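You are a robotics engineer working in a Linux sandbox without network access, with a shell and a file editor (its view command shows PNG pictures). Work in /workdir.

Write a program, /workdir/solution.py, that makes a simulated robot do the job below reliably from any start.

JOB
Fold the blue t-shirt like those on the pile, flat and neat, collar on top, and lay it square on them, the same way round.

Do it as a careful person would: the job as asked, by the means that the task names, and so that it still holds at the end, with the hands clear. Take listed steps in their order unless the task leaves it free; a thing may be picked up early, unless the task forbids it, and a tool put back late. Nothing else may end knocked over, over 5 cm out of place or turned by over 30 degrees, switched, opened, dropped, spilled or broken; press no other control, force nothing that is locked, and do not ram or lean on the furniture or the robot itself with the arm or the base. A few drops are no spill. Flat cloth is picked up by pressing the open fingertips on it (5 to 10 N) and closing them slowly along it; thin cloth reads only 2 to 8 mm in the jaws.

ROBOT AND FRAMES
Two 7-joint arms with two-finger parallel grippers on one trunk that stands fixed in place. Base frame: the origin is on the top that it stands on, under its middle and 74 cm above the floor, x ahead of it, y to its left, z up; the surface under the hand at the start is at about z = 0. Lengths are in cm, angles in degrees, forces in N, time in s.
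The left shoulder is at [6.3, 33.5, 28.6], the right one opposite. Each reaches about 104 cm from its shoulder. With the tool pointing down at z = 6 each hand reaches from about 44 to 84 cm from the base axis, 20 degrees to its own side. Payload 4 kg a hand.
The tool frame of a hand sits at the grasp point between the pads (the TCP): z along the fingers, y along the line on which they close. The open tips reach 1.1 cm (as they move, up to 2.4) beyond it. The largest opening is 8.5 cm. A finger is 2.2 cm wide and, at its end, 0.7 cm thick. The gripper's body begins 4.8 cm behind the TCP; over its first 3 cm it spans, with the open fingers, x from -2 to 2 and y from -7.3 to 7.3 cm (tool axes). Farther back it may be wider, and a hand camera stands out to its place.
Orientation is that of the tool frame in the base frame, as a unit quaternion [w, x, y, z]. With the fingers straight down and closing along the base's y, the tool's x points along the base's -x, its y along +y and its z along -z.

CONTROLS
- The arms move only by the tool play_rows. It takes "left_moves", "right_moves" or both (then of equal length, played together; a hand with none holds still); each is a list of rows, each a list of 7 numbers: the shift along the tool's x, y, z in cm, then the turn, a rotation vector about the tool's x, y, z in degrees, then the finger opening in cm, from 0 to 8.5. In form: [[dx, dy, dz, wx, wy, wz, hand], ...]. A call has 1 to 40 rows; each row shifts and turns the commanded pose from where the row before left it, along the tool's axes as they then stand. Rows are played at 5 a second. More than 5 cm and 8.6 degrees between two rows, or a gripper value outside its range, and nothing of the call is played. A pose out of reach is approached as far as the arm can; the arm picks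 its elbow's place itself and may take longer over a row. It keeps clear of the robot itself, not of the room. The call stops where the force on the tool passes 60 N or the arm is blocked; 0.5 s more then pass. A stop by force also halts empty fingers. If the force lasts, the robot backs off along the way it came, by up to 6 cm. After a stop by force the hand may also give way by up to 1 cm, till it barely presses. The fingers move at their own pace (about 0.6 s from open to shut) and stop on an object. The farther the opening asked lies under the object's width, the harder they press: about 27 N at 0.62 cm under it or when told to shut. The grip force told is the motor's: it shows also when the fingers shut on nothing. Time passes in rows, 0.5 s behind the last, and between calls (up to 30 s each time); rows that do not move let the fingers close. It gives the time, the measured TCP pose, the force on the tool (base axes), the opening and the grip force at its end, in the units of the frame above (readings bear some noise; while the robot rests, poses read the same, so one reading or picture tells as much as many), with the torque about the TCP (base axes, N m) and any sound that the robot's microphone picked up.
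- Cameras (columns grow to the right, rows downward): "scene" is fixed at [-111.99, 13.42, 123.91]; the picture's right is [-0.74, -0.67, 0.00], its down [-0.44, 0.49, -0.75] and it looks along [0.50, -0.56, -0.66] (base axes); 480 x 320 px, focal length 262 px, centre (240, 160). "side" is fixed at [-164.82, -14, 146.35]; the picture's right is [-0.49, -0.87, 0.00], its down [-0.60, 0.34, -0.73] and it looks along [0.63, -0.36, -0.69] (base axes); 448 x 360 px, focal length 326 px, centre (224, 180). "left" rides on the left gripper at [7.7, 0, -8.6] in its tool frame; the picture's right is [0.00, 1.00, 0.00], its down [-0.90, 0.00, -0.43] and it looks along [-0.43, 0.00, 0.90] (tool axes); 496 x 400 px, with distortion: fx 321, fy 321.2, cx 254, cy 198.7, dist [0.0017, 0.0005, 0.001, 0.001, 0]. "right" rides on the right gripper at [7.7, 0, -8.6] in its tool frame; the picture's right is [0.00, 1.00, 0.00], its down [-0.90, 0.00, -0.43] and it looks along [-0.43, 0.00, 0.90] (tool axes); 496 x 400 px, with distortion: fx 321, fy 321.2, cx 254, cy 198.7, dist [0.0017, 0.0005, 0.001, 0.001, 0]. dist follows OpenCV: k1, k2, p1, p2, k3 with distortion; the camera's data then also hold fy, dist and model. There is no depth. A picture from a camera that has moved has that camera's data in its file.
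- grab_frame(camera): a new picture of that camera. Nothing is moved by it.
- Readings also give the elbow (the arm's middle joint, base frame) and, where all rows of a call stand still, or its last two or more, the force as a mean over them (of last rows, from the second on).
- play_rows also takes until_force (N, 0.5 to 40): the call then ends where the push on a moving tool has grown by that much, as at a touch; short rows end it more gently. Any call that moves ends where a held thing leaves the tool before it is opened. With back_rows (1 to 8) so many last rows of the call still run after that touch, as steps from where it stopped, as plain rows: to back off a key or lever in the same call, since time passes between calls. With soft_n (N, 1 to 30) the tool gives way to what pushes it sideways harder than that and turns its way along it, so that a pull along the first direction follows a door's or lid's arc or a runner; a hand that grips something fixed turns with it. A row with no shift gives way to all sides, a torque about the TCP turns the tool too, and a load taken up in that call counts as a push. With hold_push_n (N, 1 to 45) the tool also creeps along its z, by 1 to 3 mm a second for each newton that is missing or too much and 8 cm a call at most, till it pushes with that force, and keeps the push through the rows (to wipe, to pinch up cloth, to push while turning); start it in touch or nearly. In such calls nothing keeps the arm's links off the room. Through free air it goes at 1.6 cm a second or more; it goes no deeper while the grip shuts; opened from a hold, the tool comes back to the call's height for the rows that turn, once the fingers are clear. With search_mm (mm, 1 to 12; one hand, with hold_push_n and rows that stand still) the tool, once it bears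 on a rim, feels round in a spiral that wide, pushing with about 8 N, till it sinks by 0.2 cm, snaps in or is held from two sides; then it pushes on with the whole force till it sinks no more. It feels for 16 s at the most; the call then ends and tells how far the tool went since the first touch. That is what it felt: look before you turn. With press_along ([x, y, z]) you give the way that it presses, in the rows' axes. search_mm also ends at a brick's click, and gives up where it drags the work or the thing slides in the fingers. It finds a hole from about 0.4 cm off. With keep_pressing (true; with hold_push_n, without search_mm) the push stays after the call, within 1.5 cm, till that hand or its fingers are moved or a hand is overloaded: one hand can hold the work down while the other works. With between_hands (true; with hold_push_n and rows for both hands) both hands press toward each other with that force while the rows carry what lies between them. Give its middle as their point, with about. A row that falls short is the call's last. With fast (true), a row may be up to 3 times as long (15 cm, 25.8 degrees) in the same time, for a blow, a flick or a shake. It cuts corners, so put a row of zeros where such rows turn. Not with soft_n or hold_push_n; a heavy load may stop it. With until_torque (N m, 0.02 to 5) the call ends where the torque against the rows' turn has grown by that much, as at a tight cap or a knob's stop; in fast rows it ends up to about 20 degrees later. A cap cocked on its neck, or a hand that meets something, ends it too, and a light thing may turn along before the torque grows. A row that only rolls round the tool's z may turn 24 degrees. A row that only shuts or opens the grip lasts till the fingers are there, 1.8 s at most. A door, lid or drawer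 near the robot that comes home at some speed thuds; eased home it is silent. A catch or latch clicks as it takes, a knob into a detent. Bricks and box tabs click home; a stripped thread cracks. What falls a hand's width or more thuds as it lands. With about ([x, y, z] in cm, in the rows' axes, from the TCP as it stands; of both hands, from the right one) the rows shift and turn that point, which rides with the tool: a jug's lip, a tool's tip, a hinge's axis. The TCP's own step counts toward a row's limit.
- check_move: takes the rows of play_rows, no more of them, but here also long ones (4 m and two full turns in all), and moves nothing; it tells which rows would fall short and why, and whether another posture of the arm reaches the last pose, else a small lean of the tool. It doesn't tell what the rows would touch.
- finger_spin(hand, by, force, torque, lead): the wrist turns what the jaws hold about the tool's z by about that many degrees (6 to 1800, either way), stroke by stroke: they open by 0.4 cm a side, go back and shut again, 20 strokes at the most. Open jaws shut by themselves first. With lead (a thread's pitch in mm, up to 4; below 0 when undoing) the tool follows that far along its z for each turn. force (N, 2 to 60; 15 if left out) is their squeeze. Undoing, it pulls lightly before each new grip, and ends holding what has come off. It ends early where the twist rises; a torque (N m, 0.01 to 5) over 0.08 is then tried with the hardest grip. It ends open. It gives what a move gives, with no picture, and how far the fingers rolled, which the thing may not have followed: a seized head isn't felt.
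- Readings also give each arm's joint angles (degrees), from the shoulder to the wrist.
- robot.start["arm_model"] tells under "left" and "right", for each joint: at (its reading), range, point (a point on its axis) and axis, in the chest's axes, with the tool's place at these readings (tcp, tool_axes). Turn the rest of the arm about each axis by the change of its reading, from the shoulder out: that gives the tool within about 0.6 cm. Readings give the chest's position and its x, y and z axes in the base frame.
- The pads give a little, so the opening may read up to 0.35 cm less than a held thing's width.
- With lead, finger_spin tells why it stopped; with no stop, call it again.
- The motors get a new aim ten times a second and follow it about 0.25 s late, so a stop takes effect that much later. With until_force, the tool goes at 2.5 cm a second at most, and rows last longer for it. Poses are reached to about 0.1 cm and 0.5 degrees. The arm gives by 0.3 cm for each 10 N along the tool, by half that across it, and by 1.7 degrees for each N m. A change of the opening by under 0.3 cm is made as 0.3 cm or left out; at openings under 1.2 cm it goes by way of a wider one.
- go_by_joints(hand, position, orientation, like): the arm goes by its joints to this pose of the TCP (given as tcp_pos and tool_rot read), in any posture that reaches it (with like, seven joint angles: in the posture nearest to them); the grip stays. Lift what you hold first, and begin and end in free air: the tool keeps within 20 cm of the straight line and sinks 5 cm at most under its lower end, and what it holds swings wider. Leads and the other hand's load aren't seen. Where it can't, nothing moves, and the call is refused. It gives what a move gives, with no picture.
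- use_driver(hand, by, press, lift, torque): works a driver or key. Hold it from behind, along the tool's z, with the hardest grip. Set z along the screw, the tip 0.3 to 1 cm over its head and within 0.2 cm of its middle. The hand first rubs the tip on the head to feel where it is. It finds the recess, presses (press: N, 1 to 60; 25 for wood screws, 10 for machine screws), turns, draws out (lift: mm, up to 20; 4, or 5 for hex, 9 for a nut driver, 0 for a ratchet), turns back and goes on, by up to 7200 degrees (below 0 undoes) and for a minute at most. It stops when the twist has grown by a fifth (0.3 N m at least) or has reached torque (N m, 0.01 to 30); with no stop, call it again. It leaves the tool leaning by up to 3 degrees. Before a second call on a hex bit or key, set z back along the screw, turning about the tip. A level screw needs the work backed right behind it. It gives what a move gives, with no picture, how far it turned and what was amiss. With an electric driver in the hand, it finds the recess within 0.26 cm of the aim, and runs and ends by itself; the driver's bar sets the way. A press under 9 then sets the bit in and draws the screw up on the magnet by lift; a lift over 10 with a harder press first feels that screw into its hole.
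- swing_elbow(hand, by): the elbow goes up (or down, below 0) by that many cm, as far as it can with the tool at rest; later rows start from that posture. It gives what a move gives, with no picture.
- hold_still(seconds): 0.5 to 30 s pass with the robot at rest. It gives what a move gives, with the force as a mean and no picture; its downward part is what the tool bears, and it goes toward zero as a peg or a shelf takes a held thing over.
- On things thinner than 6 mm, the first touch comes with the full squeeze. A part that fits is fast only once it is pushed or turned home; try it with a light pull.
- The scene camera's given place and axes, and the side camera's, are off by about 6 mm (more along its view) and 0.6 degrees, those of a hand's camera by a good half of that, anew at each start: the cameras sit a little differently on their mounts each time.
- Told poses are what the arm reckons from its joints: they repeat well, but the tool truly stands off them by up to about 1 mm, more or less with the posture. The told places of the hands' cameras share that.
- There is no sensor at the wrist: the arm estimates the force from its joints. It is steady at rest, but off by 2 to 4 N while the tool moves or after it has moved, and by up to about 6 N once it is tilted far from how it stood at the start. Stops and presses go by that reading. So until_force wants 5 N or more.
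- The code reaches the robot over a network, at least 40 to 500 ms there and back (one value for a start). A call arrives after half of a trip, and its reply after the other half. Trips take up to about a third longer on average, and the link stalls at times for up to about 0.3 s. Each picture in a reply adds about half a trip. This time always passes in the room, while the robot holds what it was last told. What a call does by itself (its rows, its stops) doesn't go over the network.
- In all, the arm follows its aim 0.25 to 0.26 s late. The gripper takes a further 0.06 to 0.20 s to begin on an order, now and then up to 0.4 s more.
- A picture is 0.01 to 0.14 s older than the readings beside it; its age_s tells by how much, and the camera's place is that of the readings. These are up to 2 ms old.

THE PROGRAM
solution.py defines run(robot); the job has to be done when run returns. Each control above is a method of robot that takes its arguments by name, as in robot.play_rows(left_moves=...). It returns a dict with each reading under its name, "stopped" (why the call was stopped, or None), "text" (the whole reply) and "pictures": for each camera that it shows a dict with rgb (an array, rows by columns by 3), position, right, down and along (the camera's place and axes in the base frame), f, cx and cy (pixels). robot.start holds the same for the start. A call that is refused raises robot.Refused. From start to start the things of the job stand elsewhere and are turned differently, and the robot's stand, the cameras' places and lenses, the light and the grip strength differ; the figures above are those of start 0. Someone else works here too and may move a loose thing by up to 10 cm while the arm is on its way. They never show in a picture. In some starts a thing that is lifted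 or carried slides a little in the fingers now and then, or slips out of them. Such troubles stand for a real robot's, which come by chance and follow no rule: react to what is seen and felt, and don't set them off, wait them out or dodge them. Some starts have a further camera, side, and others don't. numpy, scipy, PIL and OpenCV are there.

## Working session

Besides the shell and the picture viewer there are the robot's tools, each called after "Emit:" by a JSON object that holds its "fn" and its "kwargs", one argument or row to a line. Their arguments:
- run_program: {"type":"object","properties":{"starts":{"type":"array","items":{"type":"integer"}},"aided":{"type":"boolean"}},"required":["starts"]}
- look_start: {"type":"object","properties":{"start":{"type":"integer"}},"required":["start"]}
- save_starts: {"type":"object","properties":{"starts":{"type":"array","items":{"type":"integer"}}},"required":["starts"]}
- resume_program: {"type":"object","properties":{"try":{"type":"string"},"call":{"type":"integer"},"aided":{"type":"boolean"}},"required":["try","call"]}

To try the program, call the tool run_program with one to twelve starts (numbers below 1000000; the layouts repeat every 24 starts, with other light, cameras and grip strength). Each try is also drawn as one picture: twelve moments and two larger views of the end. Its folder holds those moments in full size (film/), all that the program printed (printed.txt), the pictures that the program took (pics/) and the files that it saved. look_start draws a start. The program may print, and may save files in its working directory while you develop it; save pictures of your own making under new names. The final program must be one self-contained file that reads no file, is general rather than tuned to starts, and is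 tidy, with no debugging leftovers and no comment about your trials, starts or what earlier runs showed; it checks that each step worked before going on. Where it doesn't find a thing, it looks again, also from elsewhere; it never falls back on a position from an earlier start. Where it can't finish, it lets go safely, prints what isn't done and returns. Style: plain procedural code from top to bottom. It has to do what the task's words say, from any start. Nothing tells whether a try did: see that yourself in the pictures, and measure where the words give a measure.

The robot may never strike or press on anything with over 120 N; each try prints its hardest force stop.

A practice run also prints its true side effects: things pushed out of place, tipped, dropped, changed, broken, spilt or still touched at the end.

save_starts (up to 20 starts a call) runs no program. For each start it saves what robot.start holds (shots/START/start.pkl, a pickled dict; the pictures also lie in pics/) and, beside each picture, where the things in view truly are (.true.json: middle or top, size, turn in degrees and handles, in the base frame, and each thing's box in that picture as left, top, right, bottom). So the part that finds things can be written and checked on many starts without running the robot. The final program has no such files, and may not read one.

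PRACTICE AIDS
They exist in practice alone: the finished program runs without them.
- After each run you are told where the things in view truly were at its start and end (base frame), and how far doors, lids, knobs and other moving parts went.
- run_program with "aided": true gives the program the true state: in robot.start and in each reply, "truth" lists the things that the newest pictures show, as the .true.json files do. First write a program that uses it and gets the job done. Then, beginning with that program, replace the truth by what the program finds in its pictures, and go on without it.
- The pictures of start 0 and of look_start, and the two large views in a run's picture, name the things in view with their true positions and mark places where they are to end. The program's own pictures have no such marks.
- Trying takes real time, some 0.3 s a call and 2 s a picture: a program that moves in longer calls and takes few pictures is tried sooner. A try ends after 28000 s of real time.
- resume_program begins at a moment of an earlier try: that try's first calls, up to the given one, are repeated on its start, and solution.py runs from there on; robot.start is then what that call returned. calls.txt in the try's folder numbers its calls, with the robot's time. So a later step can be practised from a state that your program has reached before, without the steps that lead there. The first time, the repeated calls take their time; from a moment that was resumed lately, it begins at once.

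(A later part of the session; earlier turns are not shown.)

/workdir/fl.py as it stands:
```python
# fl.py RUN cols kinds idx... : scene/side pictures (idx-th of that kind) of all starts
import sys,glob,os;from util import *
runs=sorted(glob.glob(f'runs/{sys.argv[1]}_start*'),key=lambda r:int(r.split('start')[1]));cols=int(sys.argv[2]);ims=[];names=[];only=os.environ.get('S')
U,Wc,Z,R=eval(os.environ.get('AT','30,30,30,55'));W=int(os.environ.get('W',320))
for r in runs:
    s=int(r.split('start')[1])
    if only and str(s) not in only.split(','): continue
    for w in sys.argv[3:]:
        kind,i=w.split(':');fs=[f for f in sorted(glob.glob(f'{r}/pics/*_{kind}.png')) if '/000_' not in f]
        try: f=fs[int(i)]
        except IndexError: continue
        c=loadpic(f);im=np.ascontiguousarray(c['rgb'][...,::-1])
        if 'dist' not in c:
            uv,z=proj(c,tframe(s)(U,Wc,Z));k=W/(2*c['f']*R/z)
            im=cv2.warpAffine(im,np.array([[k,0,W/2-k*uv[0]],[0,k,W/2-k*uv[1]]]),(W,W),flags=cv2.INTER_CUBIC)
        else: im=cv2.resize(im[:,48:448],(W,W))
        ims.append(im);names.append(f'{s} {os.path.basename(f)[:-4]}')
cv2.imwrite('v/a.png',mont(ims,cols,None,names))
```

```bash
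cd /workdir && sed -n 75,271p job_020.py; ls runs | tail -60 | tr '\n' ' '
```

```text
    for along, out, height in ((0, 3, 54), (-10, 8, 48), (10, 8, 48), (0, -8, 54)):
        cam = look({"left": near + spot(along, out) - spot(0, 0)}, height)
        corners = corners_in(cam, near, 45)
        show("corners", [(c["tip"], c["flaw"]) for c in corners])  # dbg
        pairs = [(a, b) for a in corners for b in corners if 24 < along_wall(b["tip"] - a["tip"])
                 and np.linalg.norm(b["tip"] - a["tip"]) < 52]
        if pairs:
            return dict(zip(HANDS, min(pairs, key=lambda pair: pair[0]["flaw"] + pair[1]["flaw"])))
    raise Trouble("the hem's corners were not found")


def holds(hand):
    return state["opening"][hand] > 0.1


def corner_grasp(hand, corner, beside):
    """A grasp just inside a corner, from which the wrist can turn half way round."""
    tip = np.r_[corner["tip"] + 2.8 * (corner["back"] + corner["ahead"]), 0]
    return level_pose(hand, tip, np.arange(-120, 400, 10), beside, 100.0)


def take_corner(hand, corner):
    for _ in range(4):
        beside = state["pose"][other(hand)]
        grasp = corner_grasp(hand, corner, beside)
        go({hand: level_pose(hand, tip_of(grasp) + 13 * UP, [grasp[5]], beside)}, 8.5)
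        seen = corners_in([picture(hand)], corner["tip"], 25)
        if not seen:
            seen = corners_in(look({hand: corner["tip"]}, 42.0), corner["tip"], 25)
            corner = min(seen, key=lambda c: np.linalg.norm(c["tip"] - corner["tip"]), default=corner)
            continue
        before, corner = corner, min(seen, key=lambda c: np.linalg.norm(c["tip"] - corner["tip"]))
        show("corner", corner["tip"], before["tip"])  # dbg
        if np.linalg.norm(corner["tip"] - before["tip"]) < 3:
            grasp[:2] += corner["tip"] - before["tip"]
            pinch({hand: grasp})
            if holds(hand):
                return grasp
            let_go([hand])
    raise Trouble("a corner of the hem was not picked up")


def easiest(hand, choice, beside=None):
    """The least strained of some poses with their costs, and its strain."""
    strains = strain(hand, choice[0], beside)
    best = (strains + choice[1]).argmin()
    return choice[0][best], strains[best]


def lay_place():
    """Where along the wall the shirt can be spread out, clear of the pile and of the robot."""
    def cost(along):
        clash = sum(max(0.0, 31 - abs(along_wall(foot) - along)) ** 2
                    for foot in (np.zeros(2), *SHOULDER.values()) if from_wall(foot) < 54)
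        for hand, x, out in (("left", 21.5, 47), ("right", -21.5, 47), ("right", 14, 34), ("left", 14, 10)):
            upright = np.r_[0, 0, 0, 0, 0, heading(spot(along + x, out) - SHOULDER[hand][:2]) + 180]
            poses, leaning = loose(spot(along + x, out, 3), upright, 0, LEVEL)
            clash += (strain(hand, poses) + 6 * leaning).min()
        return clash + 0.3 * max(0.0, first + 40 - along) ** 2 + 0.05 * along

    first = along_wall(state["pile"]["sun"])
    return min(first + np.arange(24, 70, 2.0), key=cost)


def spread_out(hem):
    """Take the hem's corners crosswise, turn the shirt round, hang it out and lay it on its back."""
    pile = state["pile"]
    go({"right": view_pose("right", pile["sun"] - 8 * left_of(state["wall"][0]), 54.0)})
    grasps = {"left": take_corner("left", hem["left"])}
    pivot = hem["right"]["tip"]
    arm = grasps["left"][:2] - pivot
    wanted = corner_grasp("right", hem["right"], None)
    waits = []
    for turn in range(15, 91, 15):
        tip = np.r_[pivot + 0.85 * np.linalg.norm(arm) * direction(heading(arm) + turn), 10 + turn / 10]
        waits.append(loose(tip, grasps["left"], turn, LEVEL))
        if easiest("left", waits[-1], moved(wanted, [0, 0, 8]))[1] < 2:
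            break
    show("wait", turn)  # dbg
    waits[-1] = (waits[-1][0], waits[-1][1] + strain("left", waits[-1][0], moved(wanted, [0, 0, 8])))
    travel(plan({"left": [(moved(state["pose"]["left"], [0, 0, 4])[None], 0.0)] + waits}))
    grasps["right"] = take_corner("right", hem["right"])
    film()  # dbg

    centre = lay_place()
    show("centre", spot(centre, 0))  # dbg
    left, right = (tip_of(state["pose"][hand]) for hand in HANDS)
    bearing = heading(state["wall"][0]) + wrap(heading(left - right) - heading(state["wall"][0]))
    stations = [(left + 4 * UP, right + 10 * UP, LEVEL)]
    for share in np.arange(1, 7) / 6:
        middle = spot(centre, 22) + (1 - share) ** 2 * ((left + right)[:2] / 2 - spot(centre, 22))
        half = (16 + 5 * share) * direction(bearing + share * (heading(left_of(state["wall"][0])) - bearing))
        height = 14 + 44 * share
        stations.append((np.r_[middle + half, height], np.r_[middle - half, height], LEVEL))

    def level(out, height):
        return spot(centre + 21.5, out, height), spot(centre - 21.5, out, height), LEVEL

    carry(grasps, stations + [level(14, 80)], 5.0, loose)
    film("scene", "side")  # dbg
    carry(grasps, [level(*point) for point in ((7, 77), (6, 68), (46, 25), (47, 17), (47, 4))], 5.0, loose)
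    let_go()
    return centre


def shirt_frame(near):
    """Look at the shirt that lies open: its frame at the collar, and its rim in that frame."""
    for along, out in ((0, 0), (-8, 5), (8, 5)):
        aside = np.r_[spot(along_wall(near) + 32, 20, 38), 0, 0, state["pose"]["left"][5]]
        aside[5] = heading(aside[:2] - SHOULDER["left"][:2]) + 180
        goal = view_pose("right", near + spot(along, out) - spot(0, 0), 56.0, heading(state["wall"][0]) + np.array([-180, 0, 180, 360]), aside)
        go({"left": aside, "right": goal}, 8.5)
        view = top_view([picture("right")], near, 45, 0.6)
        for frame, cloth in find_prints(view):
            rim, real = outline(view, cloth)
            collar = collar_height(*local(frame, rim[real]).T)
            if collar is not None and not on_pile(frame[0], 0):
                show("shirt", frame, collar)  # dbg
                frame = (place(frame, 0, collar), frame[1])
                return frame, local(frame, rim[real & ~on_pile(rim, 2.5)])
    raise Trouble("the shirt does not lie open with its print up")


def take_fold(left, right):
    """Pinch a ridge along the line through two points of the cloth."""
    grasps = {}
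    for hand, xy in zip(HANDS, (left, right)):
        yaws = heading(left - right) + np.arange(-360, 541, 180)
        grasps[hand] = level_pose(hand, np.r_[xy, 0], yaws, grasps.get("left"))
    go({hand: moved(grasps[hand], [0, 0, 9]) for hand in HANDS}, 4.0)
    pinch(grasps)
    return grasps


def fold_hem_under(frame):
    line = state["pile"]["length"] + 0.2

    def level(y, height, lean=0):
        return place(frame, 20, y, height), place(frame, -20, y, height), -lean * frame[1]

    grasps = take_fold(place(frame, 20, line), place(frame, -20, line))
    carry(grasps, [level(line - 1.5, 4), level(line - 12.5, 17), level(6, 32)])
    film()  # dbg
    carry(grasps, [level(6, 30), level(line - 14.5, 16), level(line - 3.5, 5, 20), level(line, 1, 30)], 3.5)
    let_go()


def roll_onto_pile(frame, rim):
    pile, top = state["pile"], state["top"]
    length = np.median(rim[(np.abs(rim[:, 0]) < 14) & (rim[:, 1] > 25), 1])
    half = pile["width"] / 2
    rows, shift = (7.5, length - 4.0), (pile["length"] - length) / 2 - 0.3
    show("length", length, half)  # dbg
    grasps = take_fold(*[place(frame, half, y) for y in rows])

    def here(x, height):
        return *[place(frame, x, y, height) for y in rows], LEVEL

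    def there(x, height, lean=0):
        return *[place(pile["frame"], x, y + shift, top + height) for y in rows], lean * left_of(pile["frame"][1])

    def limit(height):
        return next(x for x in np.arange(-20, 40, 0.25)
                    if np.linalg.norm(there(x, height)[0] - SHOULDER["left"]) < REACH)

    offset = max(0.0, limit(37) + 5)
    show("offset", offset, limit(50), limit(37), limit(25))  # dbg
    beside = local(frame, place(pile["frame"], 8, 0))[0]
    carry(grasps, [here(half - 2, 5), here(half - 8, 20), here(half - 12, 51), here(beside + offset, 51.5),
                   there(offset + 4, 46)], 5.0)
    film("scene", "side")  # dbg
    far = max(limit(26), offset - 12)
    carry(grasps, [there(offset - 5, 37), there(far, 28), there(far, offset + half - far)], 3.5)
    film("scene", "side")  # dbg
    carry(grasps, [there(offset + half - 3.5, 4.5, 20), there(offset + half, 1.5, 30)], 3.5)
    let_go()


@guarded  # dbg
def run(robot):
    state.update(robot=robot, pose={}, opening={}, white={}, grip={hand: 8.5 for hand in HANDS})
    note(robot.start)
    cams = locate_pile(locate_wall())
    truth_table(robot)  # dbg
    hem = locate_hem(cams)
    if STOP == 0: return  # dbg
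    centre = spread_out(hem)
    frame, _ = shirt_frame(spot(centre, 24))
    film()  # dbg
    if STOP == 1: return  # dbg
    fold_hem_under(frame)
    frame, rim = shirt_frame(place(frame, 0, 20))
    film()  # dbg
    roll_onto_pile(frame, rim)
    go({"left": np.r_[spot(centre + 20, 25, 35), 0, 0, state["pose"]["left"][5]]})  # dbg
    look({"right": state["pile"]["sun"]}, 56.0)
    film("scene", "side")  # dbg
022_start35 022_start36 022_start39 022_start41 022_start42 022_start44 022_start46 022_start47 023_start0 023_start1 023_start11 023_start12 023_start13 023_start14 023_start18 023_start19 023_start3 023_start5 023_start6 023_start8 024_start0 024_start11 024_start12 024_start13 024_start14 024_start18 024_start19 024_start22 024_start3 024_start5 024_start6 024_start8 025_start0 025_start11 025_start12 025_start13 025_start14 025_start16 025_start18 025_start19 025_start22 025_start23 025_start3 025_start6 026_start0 026_start12 026_start2 026_start6 027_start0 027_start11 027_start12 027_start13 027_start14 027_start15 027_start16 027_start18 027_start19 027_start2 027_start3 027_start6 
```

```bash
cd /workdir && K=3.2 python3 res.py 020 6 shirt:0 shirt:1 && grep -h -E "\* (shirt|centre)" runs/020_start*/log.txt | head -30
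```

```text
   * centre [40.0, 0.0]
   * centre [39.9, 0.0]
   * shirt ('F', [41.7, 21.0], -0.3) -17.05
   * shirt ('F', [41.7, 21.7], 1.5) -17.22
   * centre [39.8, 0.0]
   * centre [39.9, 0.0]
   * shirt ('F', [40.1, 23.1], -1.7) -17.35
   * shirt ('F', [40.2, 23.1], 0.2) -16.5
   * centre [39.9, 0.0]
   * shirt ('F', [38.5, 19.6], 1.2) -15.78
   * shirt ('F', [38.6, 20.9], 1.9) -16.31
   * centre [40.0, 0.0]
   * shirt ('F', [40.9, 23.5], 0.2) -18.43
   * shirt ('F', [40.8, 24.9], 0.2) -18.58
   * centre [39.9, 0.0]
   * shirt ('F', [42.3, 21.4], 3.1) -17.63
   * shirt ('F', [42.0, 22.5], 3.5) -18.59
   * centre [39.9, 0.0]
   * shirt ('F', [40.9, 20.6], 1.8) -16.83
   * shirt ('F', [40.9, 21.8], 2.2) -18.22
   * centre [40.0, 0.0]
   * shirt ('F', [41.5, 23.4], 1.1) -17.92
   * shirt ('F', [41.5, 24.9], 1.2) -18.37
   * centre [39.9, 0.0]
   * shirt ('F', [40.9, 20.5], 0.3) -16.83
   * shirt ('F', [40.4, 21.3], -0.2) -18.06
```

View /workdir/v/a.png

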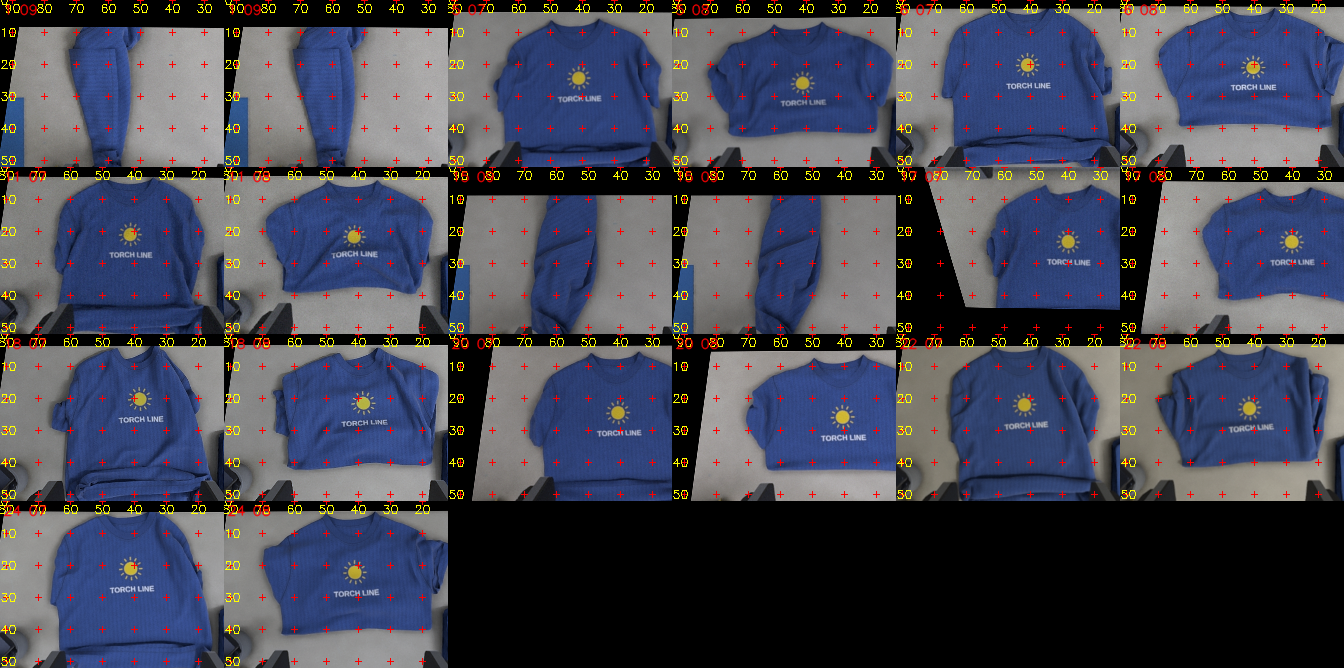

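```bash
cd /workdir && for r in runs/022_start* runs/020_start*; do echo $r $(grep -h -E "\* (corner |wait)" $r/log.txt | tr -d '*' | tr '\n' ' '); done | cut -c1-220
```

```text
runs/022_start28
runs/022_start29 corner [24.1, 52.7] [24.2, 52.9] wait 15 corner [59.3, 43.1] [59.2, 43.4]
runs/022_start30 corner [22.6, 41.6] [22.4, 41.5] wait 15 corner [59.4, 45.1] [58.5, 44.9]
runs/022_start32 corner [25.4, 46.4] [25.6, 46.2] wait 30 corner [61.9, 49.0] [62.4, 48.8]
runs/022_start35 corner [21.3, 50.6] [21.5, 50.8] wait 15 corner [57.1, 47.1] [57.7, 47.3]
runs/022_start36 corner [22.3, 46.1] [22.0, 46.6] wait 15 corner [58.9, 47.8] [58.4, 47.9]
runs/022_start39 corner [22.1, 43.1] [22.4, 42.8] wait 15 corner [58.5, 47.6] [58.2, 47.0]
runs/022_start41 corner [25.3, 47.7] [25.2, 47.7] corner [25.3, 47.6] [25.3, 47.7] corner [25.3, 47.7] [25.3, 47.6] corner [25.3, 47.7] [25.3, 47.7]
runs/022_start42 corner [21.7, 46.6] [21.4, 46.5] wait 15 corner [58.7, 46.5] [58.7, 46.6]
runs/022_start44 corner [22.4, 45.3] [22.5, 45.3] wait 30 corner [59.4, 44.9] [59.2, 44.5]
runs/022_start46 corner [21.8, 46.6] [22.4, 46.8] wait 15 corner [58.4, 46.2] [58.7, 46.0]
runs/022_start47 corner [22.1, 50.3] [22.0, 50.2] wait 15 corner [58.8, 46.6] [58.3, 46.0]
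runs/020_start1 corner [24.2, 49.6] [24.8, 49.7] wait 15 corner [60.5, 42.9] [60.6, 42.2]
runs/020_start11 corner [21.5, 50.5] [21.3, 50.6] wait 15 corner [57.2, 47.3] [57.5, 47.3]
runs/020_start15 corner [21.8, 42.7] [22.0, 42.8] wait 15 corner [58.1, 47.3] [58.2, 47.0]
runs/020_start17 corner [25.1, 47.6] [25.0, 47.5] wait 15 corner [60.8, 51.8] [61.1, 51.2]
runs/020_start18 corner [22.5, 45.8] [21.3, 46.5] wait 15 corner [58.6, 45.8] [57.9, 46.4]
runs/020_start20 corner [22.2, 44.4] [22.0, 44.5] wait 15 corner [59.2, 43.2] [58.5, 43.7]
runs/020_start22 corner [23.0, 46.2] [22.5, 46.3] wait 15 corner [59.6, 45.5] [58.7, 45.5]
runs/020_start24 corner [21.2, 45.5] [21.0, 45.1] wait 15 corner [58.1, 48.4] [57.3, 47.8]
runs/020_start5 corner [23.8, 51.7] [23.5, 52.0] wait 15 corner [59.0, 42.5] [58.4, 42.4]
runs/020_start6 corner [22.2, 41.9] [22.5, 41.9] wait 15 corner [58.9, 45.9] [58.8, 45.3]
```

```bash
cd /workdir && tail -12 runs/022_start41/log.txt | cut -c1-220; grep -n -E "play|wait|cam" runs/022_start41/log.txt | cut -c1-170 | sed -n 8,24p; echo; tail -22 runs/022_start28/log.txt | cut -c1-200; ls runs/022_start41/pics runs/022_start28/pics | tr '\n' ' '
```

```text
  File "solution.py", line 683, in g
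    try: f(robot)
         ~^^^^^^^
  File "solution.py", line 1108, in run
    centre = spread_out(hem)
  File "solution.py", line 899, in spread_out
    grasps = {"left": take_corner("left", hem["left"])}
                      ~~~~~~~~~~~^^^^^^^^^^^^^^^^^^^^^
  File "solution.py", line 870, in take_corner
    raise Trouble("a corner of the hem was not picked up")
<run_path>.Trouble: a corner of the hem was not picked up

16:[21s t=18.1] play  l:[34.5, 36.1, 40.7] [-4, -21, 60] Fz-0.9 o8.52 r:[-0.0, 48.5, 14.3] [10, 2, 15] Fz-1.8 o0.0
19:[23s t=19.7] play  l:[47.3, 43.9, 43.8] [-7, -13, 60] Fz1.5 o8.52 r:[-0.0, 48.5, 14.3] [10, 2, 15] Fz-1.5 o0.0
21:   cam 4
23:[26s t=21.9] play  l:[47.2, 43.8, 43.8] [-8, -13, 60] Fz1.4 o8.52 r:[-6.5, 42.7, 43.8] [-14, -4, 15] Fz0.7 o0.0
25:[29s t=25.0] play  l:[29.6, 47.0, 16.4] [-7, 6, -36] Fz0.7 o8.52 r:[-6.5, 42.7, 43.8] [-14, -4, 15] Fz0.4 o0.0 left hand out of reach, approached as far as the arm can
27:   cam 5
29:[32s t=26.6] play  l:[29.6, 47.0, 16.3] [-7, 6, -36] Fz0.9 o4.05 r:[-6.5, 42.7, 43.8] [-14, -4, 15] Fz0.4 o0.0 left hand out of reach, approached as far as the arm can
31:[33s t=27.7] wait  l:[29.6, 47.0, 16.3] [-7, 6, -36] Fz0.9 o4.05 r:[-6.5, 42.7, 43.8] [-14, -4, 15] Fz0.4 o0.0
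33:[36s t=30.4] play  l:[29.1, 46.2, 26.2] [-7, 6, -36] Fz-1.3 o3.03 r:[-6.5, 42.7, 43.8] [-14, -4, 15] Fz0.5 o0.0
35:[38s t=32.8] play  l:[28.9, 47.2, 16.1] [-8, 4, -40] Fz0.7 o8.49 r:[-6.5, 42.7, 43.8] [-14, -4, 15] Fz0.5 o0.0 left hand out of reach, approached as far as the arm can
37:   cam 6
39:[40s t=33.8] play  l:[28.9, 47.2, 16.0] [-8, 4, -40] Fz0.3 o4.05 r:[-6.5, 42.7, 43.8] [-14, -4, 15] Fz0.5 o0.0 left hand out of reach, approached as far as the arm can
41:[41s t=34.9] wait  l:[28.9, 47.2, 16.0] [-8, 4, -40] Fz0.3 o4.05 r:[-6.5, 42.7, 43.8] [-14, -4, 15] Fz0.4 o0.0
43:[44s t=37.1] play  l:[28.5, 46.3, 26.1] [-8, 4, -40] Fz0.1 o3.03 r:[-6.5, 42.7, 43.8] [-14, -4, 15] Fz0.3 o0.0
45:[47s t=39.5] play  l:[28.9, 47.1, 16.0] [-8, 4, -40] Fz1.0 o8.52 r:[-6.5, 42.7, 43.8] [-14, -4, 15] Fz0.6 o0.0 left hand out of reach, approached as far as the arm can
47:   cam 7
49:[49s t=41.1] play  l:[29.0, 47.1, 15.8] [-8, 4, -40] Fz0.7 o3.96 r:[-6.5, 42.7, 43.8] [-14, -4, 15] Fz0.6 o0.0 left hand out of reach, approached as far as the arm can

[41s t=33.0] play  l:[30.4, 35.2, 29.3] [1, -29, 60] Fz-0.2 o8.52 r:[-0.1, 48.6, 43.4] [8, -15, 90] Fz0.9 o0.0
      J [58, 48, 17, 43, -33, 69, 78] dE2 c0 [-15, 30, 22, 46, -3, 91, -57] dE3 c0
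   cam 10
[45s t=36.1] play  l:[25.2, 43.5, 14.8] [37, -22, -30] Fz0.0 o8.52 r:[-0.1, 48.6, 43.4] [8, -15, 90] Fz0.9 o0.0
      J [84, 62, 29, 52, 6, 38, 129] dE6 c5 [-15, 30, 22, 46, -3, 91, -57] dE3 c2
   cam 11
[50s t=39.2] play  l:[30.4, 35.3, 29.3] [1, -29, 60] Fz-0.4 o8.52 r:[-0.1, 48.6, 43.4] [8, -15, 90] Fz0.9 o0.0
      J [58, 48, 17, 44, -33, 69, 78] dE3 c0 [-15, 30, 22, 46, -3, 91, -57] dE3 c0
   cam 12
Traceback (most recent call last):
  File "solution.py", line 683, in g
    try: f(robot)
         ~^^^^^^^
  File "solution.py", line 1108, in run
    centre = spread_out(hem)
  File "solution.py", line 899, in spread_out
    grasps = {"left": take_corner("left", hem["left"])}
                      ~~~~~~~~~~~^^^^^^^^^^^^^^^^^^^^^
  File "solution.py", line 870, in take_corner
    raise Trouble("a corner of the hem was not picked up")
<run_path>.Trouble: a corner of the hem was not picked up

runs/022_start28/pics: 000_left.json 000_left.png 000_right.json 000_right.png 000_scene.json 000_scene.png 000_side.json 000_side.png 002_left.json 002_left.png 003_right.json 003_right.png 005_right.json 005_right.png 012_left.json 012_left.png 016_left.json 016_left.png 018_left.json 018_left.png 021_left.json 021_left.png 023_left.json 023_left.png 026_left.json 026_left.png 028_left.json 028_left.png 031_left.json 031_left.png 033_left.json 033_left.png  runs/022_start41/pics: 000_left.json 000_left.png 000_right.json 000_right.png 000_scene.json 000_scene.png 000_side.json 000_side.png 002_left.json 002_left.png 003_right.json 003_right.png 007_right.json 007_right.png 014_left.json 014_left.png 018_left.json 018_left.png 024_left.json 024_left.png 030_left.json 030_left.png 036_left.json 036_left.png 
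```

```bash
cd /workdir && for s in 17 1 15 20; do echo == $s; grep -B4 -A6 -m1 -E "\* corner " runs/020_start$s/log.txt | grep -v "^      J" | cut -c1-150; done; for s in 32 39 44; do echo == $s; grep -B4 -A4 -m1 -E "\* corner " runs/022_start$s/log.txt | grep -v "^      J"| cut -c1-150; done; grep "R \[" runs/022_start41/log.txt; grep -A1 "t=25.0" runs/022_start41/log.txt; python3 - <<'E'
import cv2,numpy as np
ims=[cv2.imread(f'runs/022_start28/pics/{n}_left.png') for n in ('016','018','021')]+[cv2.imread('runs/022_start41/pics/018_left.png')]
cv2.imwrite('v/a.png',cv2.resize(np.hstack(ims),None,fx=.7,fy=.7))
E
```

```text
== 17
[22s t=21.9] play  l:[29.3, 46.1, 15.0] [-34, -6, 10] Fz0.1 o8.52 r:[-6.6, 42.7, 43.8] [-14, -4, 15] Fz-0.1 o0.0
   cam 5
   * corner [25.1, 47.6] [25.0, 47.5]
[58s t=26.8] play  l:[29.2, 46.0, 2.7] [-35, -6, 10] Fz3.2 o0.2 r:[-6.6, 42.7, 43.8] [-14, -4, 15] Fz-0.2 o0.0
   * wait 15
[80s t=29.2] play  l:[36.6, 39.0, 13.2] [-30, -15, 10] Fz1.2 o0.2 r:[-6.6, 42.7, 43.8] [-14, -4, 15] Fz-0.6 o0.0
[125s t=33.4] play  l:[36.7, 38.9, 13.2] [-30, -15, 10] Fz0.7 o0.2 r:[57.3, 51.1, 15.5] [2, -1, 160] Fz-1.3 o8.47
== 1
[22s t=19.6] play  l:[28.7, 47.1, 15.1] [-37, -7, 10] Fz2.1 o8.53 r:[-6.4, 40.9, 43.8] [-15, -4, 15] Fz-0.5 o0.0
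   cam 5
   * corner [24.2, 49.6] [24.8, 49.7]
[54s t=24.4] play  l:[28.1, 46.8, 2.8] [-37, -7, 10] Fz5.5 o0.23 r:[-6.4, 40.9, 43.8] [-15, -4, 15] Fz-0.5 o0.0
   * wait 15
[74s t=26.6] play  l:[34.1, 37.5, 12.5] [-45, -30, 25] Fz0.5 o0.23 r:[-6.4, 40.9, 43.8] [-15, -4, 15] Fz-0.8 o0.0
[108s t=29.7] play  l:[34.1, 37.5, 12.6] [-45, -30, 25] Fz0.5 o0.23 r:[46.7, 41.8, 20.0] [9, -9, 128] Fz0.7 o8.53 right hand out of reach, approached 
== 15
[25s t=19.2] play  l:[26.3, 42.7, 15.4] [-5, -5, 50] Fz0.8 o8.5 r:[-6.7, 37.2, 43.8] [-14, -4, 15] Fz0.6 o0.0
   cam 5
   * corner [21.8, 42.7] [22.0, 42.8]
[59s t=23.6] play  l:[25.6, 42.5, 2.6] [-1, -2, 50] Fz3.6 o0.27 r:[-6.7, 37.2, 43.8] [-14, -4, 15] Fz0.6 o0.0
   * wait 15
[84s t=25.3] play  l:[33.2, 35.1, 13.4] [-30, -15, 50] Fz-0.9 o0.23 r:[-6.7, 37.2, 43.8] [-14, -4, 15] Fz0.5 o0.0
[126s t=28.9] play  l:[33.2, 35.0, 13.3] [-30, -15, 50] Fz0.5 o0.23 r:[46.7, 45.4, 19.4] [7, -5, 139] Fz0.6 o8.46 right hand out of reach, approached 
== 20
[24s t=16.3] play  l:[26.2, 43.5, 15.4] [-5, -8, 60] Fz-2.0 o8.53 r:[-6.4, 43.4, 43.8] [-14, -4, 15] Fz0.4 o0.0
   cam 5
   * corner [22.2, 44.4] [22.0, 44.5]
[59s t=20.8] play  l:[26.3, 43.7, 2.8] [-5, -9, 60] Fz5.9 o0.32 r:[-6.4, 43.3, 43.8] [-14, -4, 15] Fz0.5 o0.0
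   * wait 15
[80s t=22.6] play  l:[33.4, 35.3, 12.9] [-30, -30, 60] Fz1.3 o0.32 r:[-6.4, 43.3, 43.8] [-14, -4, 15] Fz0.5 o0.0
[144s t=28.3] play  l:[33.5, 35.2, 12.9] [-30, -30, 60] Fz-0.3 o0.32 r:[54.8, 43.8, 15.5] [6, -5, 140] Fz-0.3 o8.53
== 32
[23s t=20.0] play  l:[29.3, 45.7, 15.4] [-6, 5, -40] Fz0.1 o8.51 r:[-6.7, 44.9, 43.8] [-14, -4, 14] Fz-0.1 o0.0
   cam 5
   * corner [25.4, 46.4] [25.6, 46.2]
[59s t=24.6] play  l:[29.1, 46.0, 2.8] [-3, 3, -40] Fz3.2 o0.42 r:[-6.7, 44.9, 43.8] [-14, -4, 14] Fz-0.1 o0.0
[89s t=25.8] wait  l:[29.1, 46.0, 2.8] [-3, 3, -40] Fz3.4 o0.42 r:[-6.7, 44.9, 43.8] [-14, -4, 14] Fz-0.1 o0.0
== 39
[20s t=18.0] play  l:[26.5, 42.5, 15.5] [-7, -4, 30] Fz0.7 o8.53 r:[-6.6, 37.8, 43.8] [-14, -4, 15] Fz0.7 o0.0
   cam 5
   * corner [22.1, 43.1] [22.4, 42.8]
[49s t=22.9] play  l:[26.0, 42.9, 2.7] [-4, -3, 30] Fz4.3 o0.2 r:[-6.7, 37.8, 43.8] [-14, -4, 15] Fz0.7 o0.0
[58s t=24.0] wait  l:[26.0, 42.9, 2.7] [-4, -3, 30] Fz4.2 o0.2 r:[-6.7, 37.8, 43.8] [-14, -4, 15] Fz0.5 o0.0
== 44
[24s t=21.6] play  l:[26.4, 44.4, 15.5] [-6, -5, 40] Fz-2.3 o8.53 r:[-6.7, 43.4, 43.8] [-15, -4, 15] Fz1.4 o0.0
   cam 5
   * corner [22.4, 45.3] [22.5, 45.3]
[44s t=25.4] play  l:[26.5, 44.5, 2.8] [-6, -5, 40] Fz2.2 o0.36 r:[-6.7, 43.5, 43.8] [-15, -4, 15] Fz1.5 o0.0
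[58s t=26.7] wait  l:[26.5, 44.5, 2.8] [-6, -5, 40] Fz2.0 o0.36 r:[-6.7, 43.5, 43.8] [-15, -4, 15] Fz1.5 o0.0
   R [25.8, 58.9, 28.6] pole [58.8, 64.9] L [91.8, 58.9, 28.6]
[29s t=25.0] play  l:[29.6, 47.0, 16.4] [-7, 6, -36] Fz0.7 o8.52 r:[-6.5, 42.7, 43.8] [-14, -4, 15] Fz0.4 o0.0 left hand out of reach, approached as far as the arm can: row 12 (row 12: the arm would meet the other arm; short by 1.3 cm and 4.0 degrees)
      J [79, 59, 9, 38, -13, 92, 143] dE1 c4 [-35, 10, 22, 74, 11, 101, -107] dE2 c3
```

View /workdir/v/a.png

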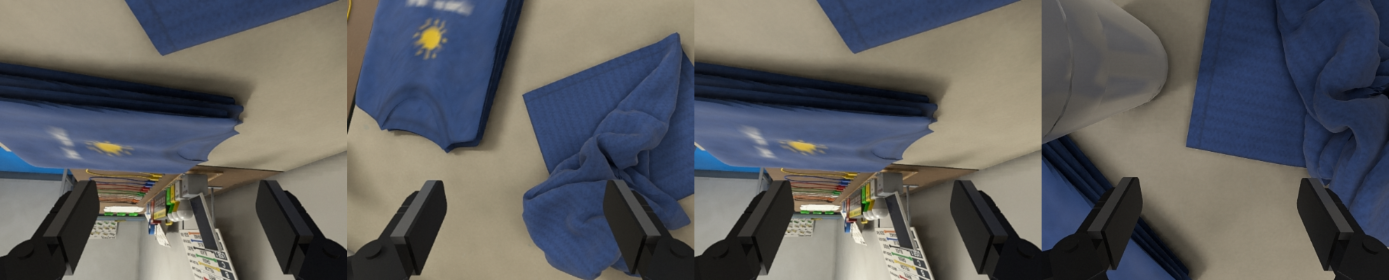

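```bash
cd /workdir && S=29,30,32,35,36,42,44,46,47 K=3.2 python3 res.py 022 6 shirt:0 shirt:1; grep -h variant runs/022_start{29,30,32,35,36,42,44,46,47}/log.txt | cut -c1-110
```

```text
variant {'half': 1, 'hang': 1, 'taut': 6, 'lift': 24, 'short': 12} /workdir/runs/022_start29
variant {'half': 2, 'hang': 1, 'taut': 6, 'lift': 24, 'short': 4} /workdir/runs/022_start30
variant {'half': 1, 'hang': 0, 'taut': 6, 'lift': 24, 'short': 8} /workdir/runs/022_start32
variant {'half': 2, 'hang': 1, 'taut': 6, 'lift': 24, 'short': 12} /workdir/runs/022_start35
variant {'half': 1, 'hang': 0, 'taut': 6, 'lift': 24, 'short': 8} /workdir/runs/022_start36
variant {'half': 1, 'hang': 1, 'taut': 8, 'lift': 24, 'short': 4} /workdir/runs/022_start42
variant {'half': 1, 'hang': 1, 'taut': 6, 'lift': 24, 'short': 12} /workdir/runs/022_start44
variant {'half': 1, 'hang': 1, 'taut': 6, 'lift': 19, 'short': 12} /workdir/runs/022_start46
variant {'half': 1, 'hang': 1, 'taut': 6, 'lift': 27, 'short': 8} /workdir/runs/022_start47
```

View /workdir/v/a.png

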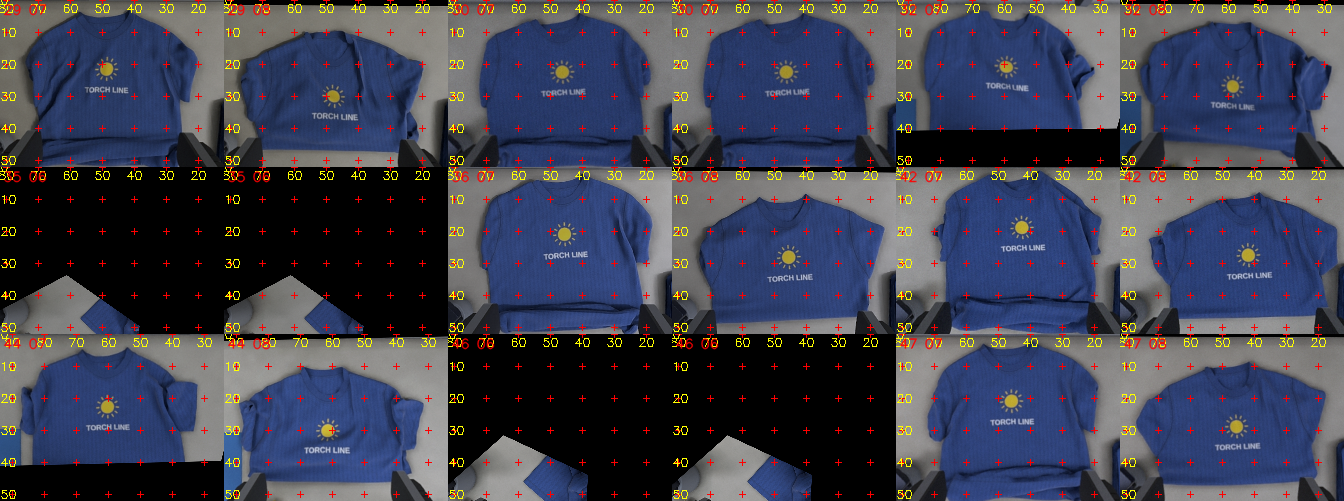

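```bash
cd /workdir && grep -v "^      J" runs/027_start3/log.txt | tail -32 | cut -c1-190; S=3 AT=25,30,20,45 W=400 python3 fl.py 027 4 scene:-1 side:-1 right:-1 left:-1
```

```text
[807s t=131.2] play  l:[10.3, 20.9, 41.3] [-8, -72, 177] Fz-1.2 o0.64 r:[6.6, 39.9, 43.0] [9, 6, 183] Fz0.2 o0.64
   own [[12.1, 20.3, 26.8], [10.9, 17.6, 6.2], [16.5, 23.9, 4.1], [7.8, 21.8, 40.8]] neck [3.7, 11.6, 29.7] open 0.1 top 43.3
   own [[12.0, 20.3, 26.7], [11.0, 17.6, 6.0], [16.5, 23.9, 4.1], [7.8, 21.8, 40.8]] neck [4.4, 11.4, 29.6] open 0.1 top 43.3
[823s t=134.2] posture  l:[10.3, 20.8, 41.2] [-8, -72, 177] Fz-2.3 o0.64 r:[6.6, 40.0, 43.0] [9, 6, 183] Fz-0.7 o0.64
   wanted right [ 19. -18.  55.  92.   4.  94.  38.]
[866s t=140.9] play  l:[27.9, 21.8, 7.4] [-7, -48, 180] Fz0.1 o0.64 r:[26.6, 40.2, 7.7] [-6, -36, 171] Fz-1.2 o0.64
[882s t=144.2] play  l:[31.4, 21.9, 17.2] [-7, -48, 180] Fz-0.3 o3.04 r:[29.9, 40.3, 17.6] [-6, -36, 171] Fz-4.1 o3.04
[884s t=147.1] play  l:[64.6, 20.0, 38.5] [0, 0, 150] Fz0.2 o8.53 r:[13.7, 31.6, 45.7] [15, 0, 180] Fz0.9 o8.53
   cam 10
   * end ('F', [14.7, 9.8], 3.4)
   own [[13.3, 19.2, 4.9], [10.1, 16.5, 5.0], [16.5, 23.9, 4.0], [25.3, 22.6, 7.5]] neck [14.2, 14.2, 4.1] open 0.27 top 9.2
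[887s t=152.1] play  l:[64.6, 20.0, 38.5] [0, 0, 150] Fz0.2 o8.53 r:[31.8, 28.3, 15.0] [0, -18, 271] Fz-1.0 o8.53
[888s t=153.4] play  l:[64.6, 20.0, 38.5] [0, 0, 150] Fz0.3 o8.53 r:[31.7, 28.3, 1.9] [0, -18, 271] Fz-2.0 o8.53
[907s t=156.5] play  l:[64.6, 20.0, 38.5] [0, 0, 150] Fz0.2 o8.53 r:[16.6, 27.9, 2.4] [1, -18, 271] Fz12.6 o8.79
[914s t=157.7] play stopped in row 3 (right hand): the held thing left the tool; the commanded pose is now the measured one l:[64.6, 20.0, 38.5] [0, 0, 150] Fz0.3 o8.53 r:[18.1, 28.2, 8.9] [
Traceback (most recent call last):
  File "solution.py", line 759, in g
    try: f(robot)
         ~^^^^^^^
  File "solution.py", line 1183, in run
    push_pile(home, -1, 0)
    ~~~~~~~~~^^^^^^^^^^^^^
  File "solution.py", line 1111, in push_pile
    travel({"right": [moved(last, np.r_[-2 * way, 0]), moved(last, np.r_[-2.5 * way, 13])]})
    ~~~~~~^^^^^^^^^^^^^^^^^^^^^^^^^^^^^^^^^^^^^^^^^^^^^^^^^^^^^^^^^^^^^^^^^^^^^^^^^^^^^^^^^^
  File "solution.py", line 612, in travel
    play({hand: poses[:count] for hand, poses in steps.items()}, grips)
    ~~~~^^^^^^^^^^^^^^^^^^^^^^^^^^^^^^^^^^^^^^^^^^^^^^^^^^^^^^^^^^^^^^^
  File "solution.py", line 604, in play
    raise Trouble("a move was stopped: %s" % reply["stopped"])
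<run_path>.Trouble: a move was stopped: stopped in row 3 (right hand): the held thing left the tool; the commanded pose is now the measured one
```

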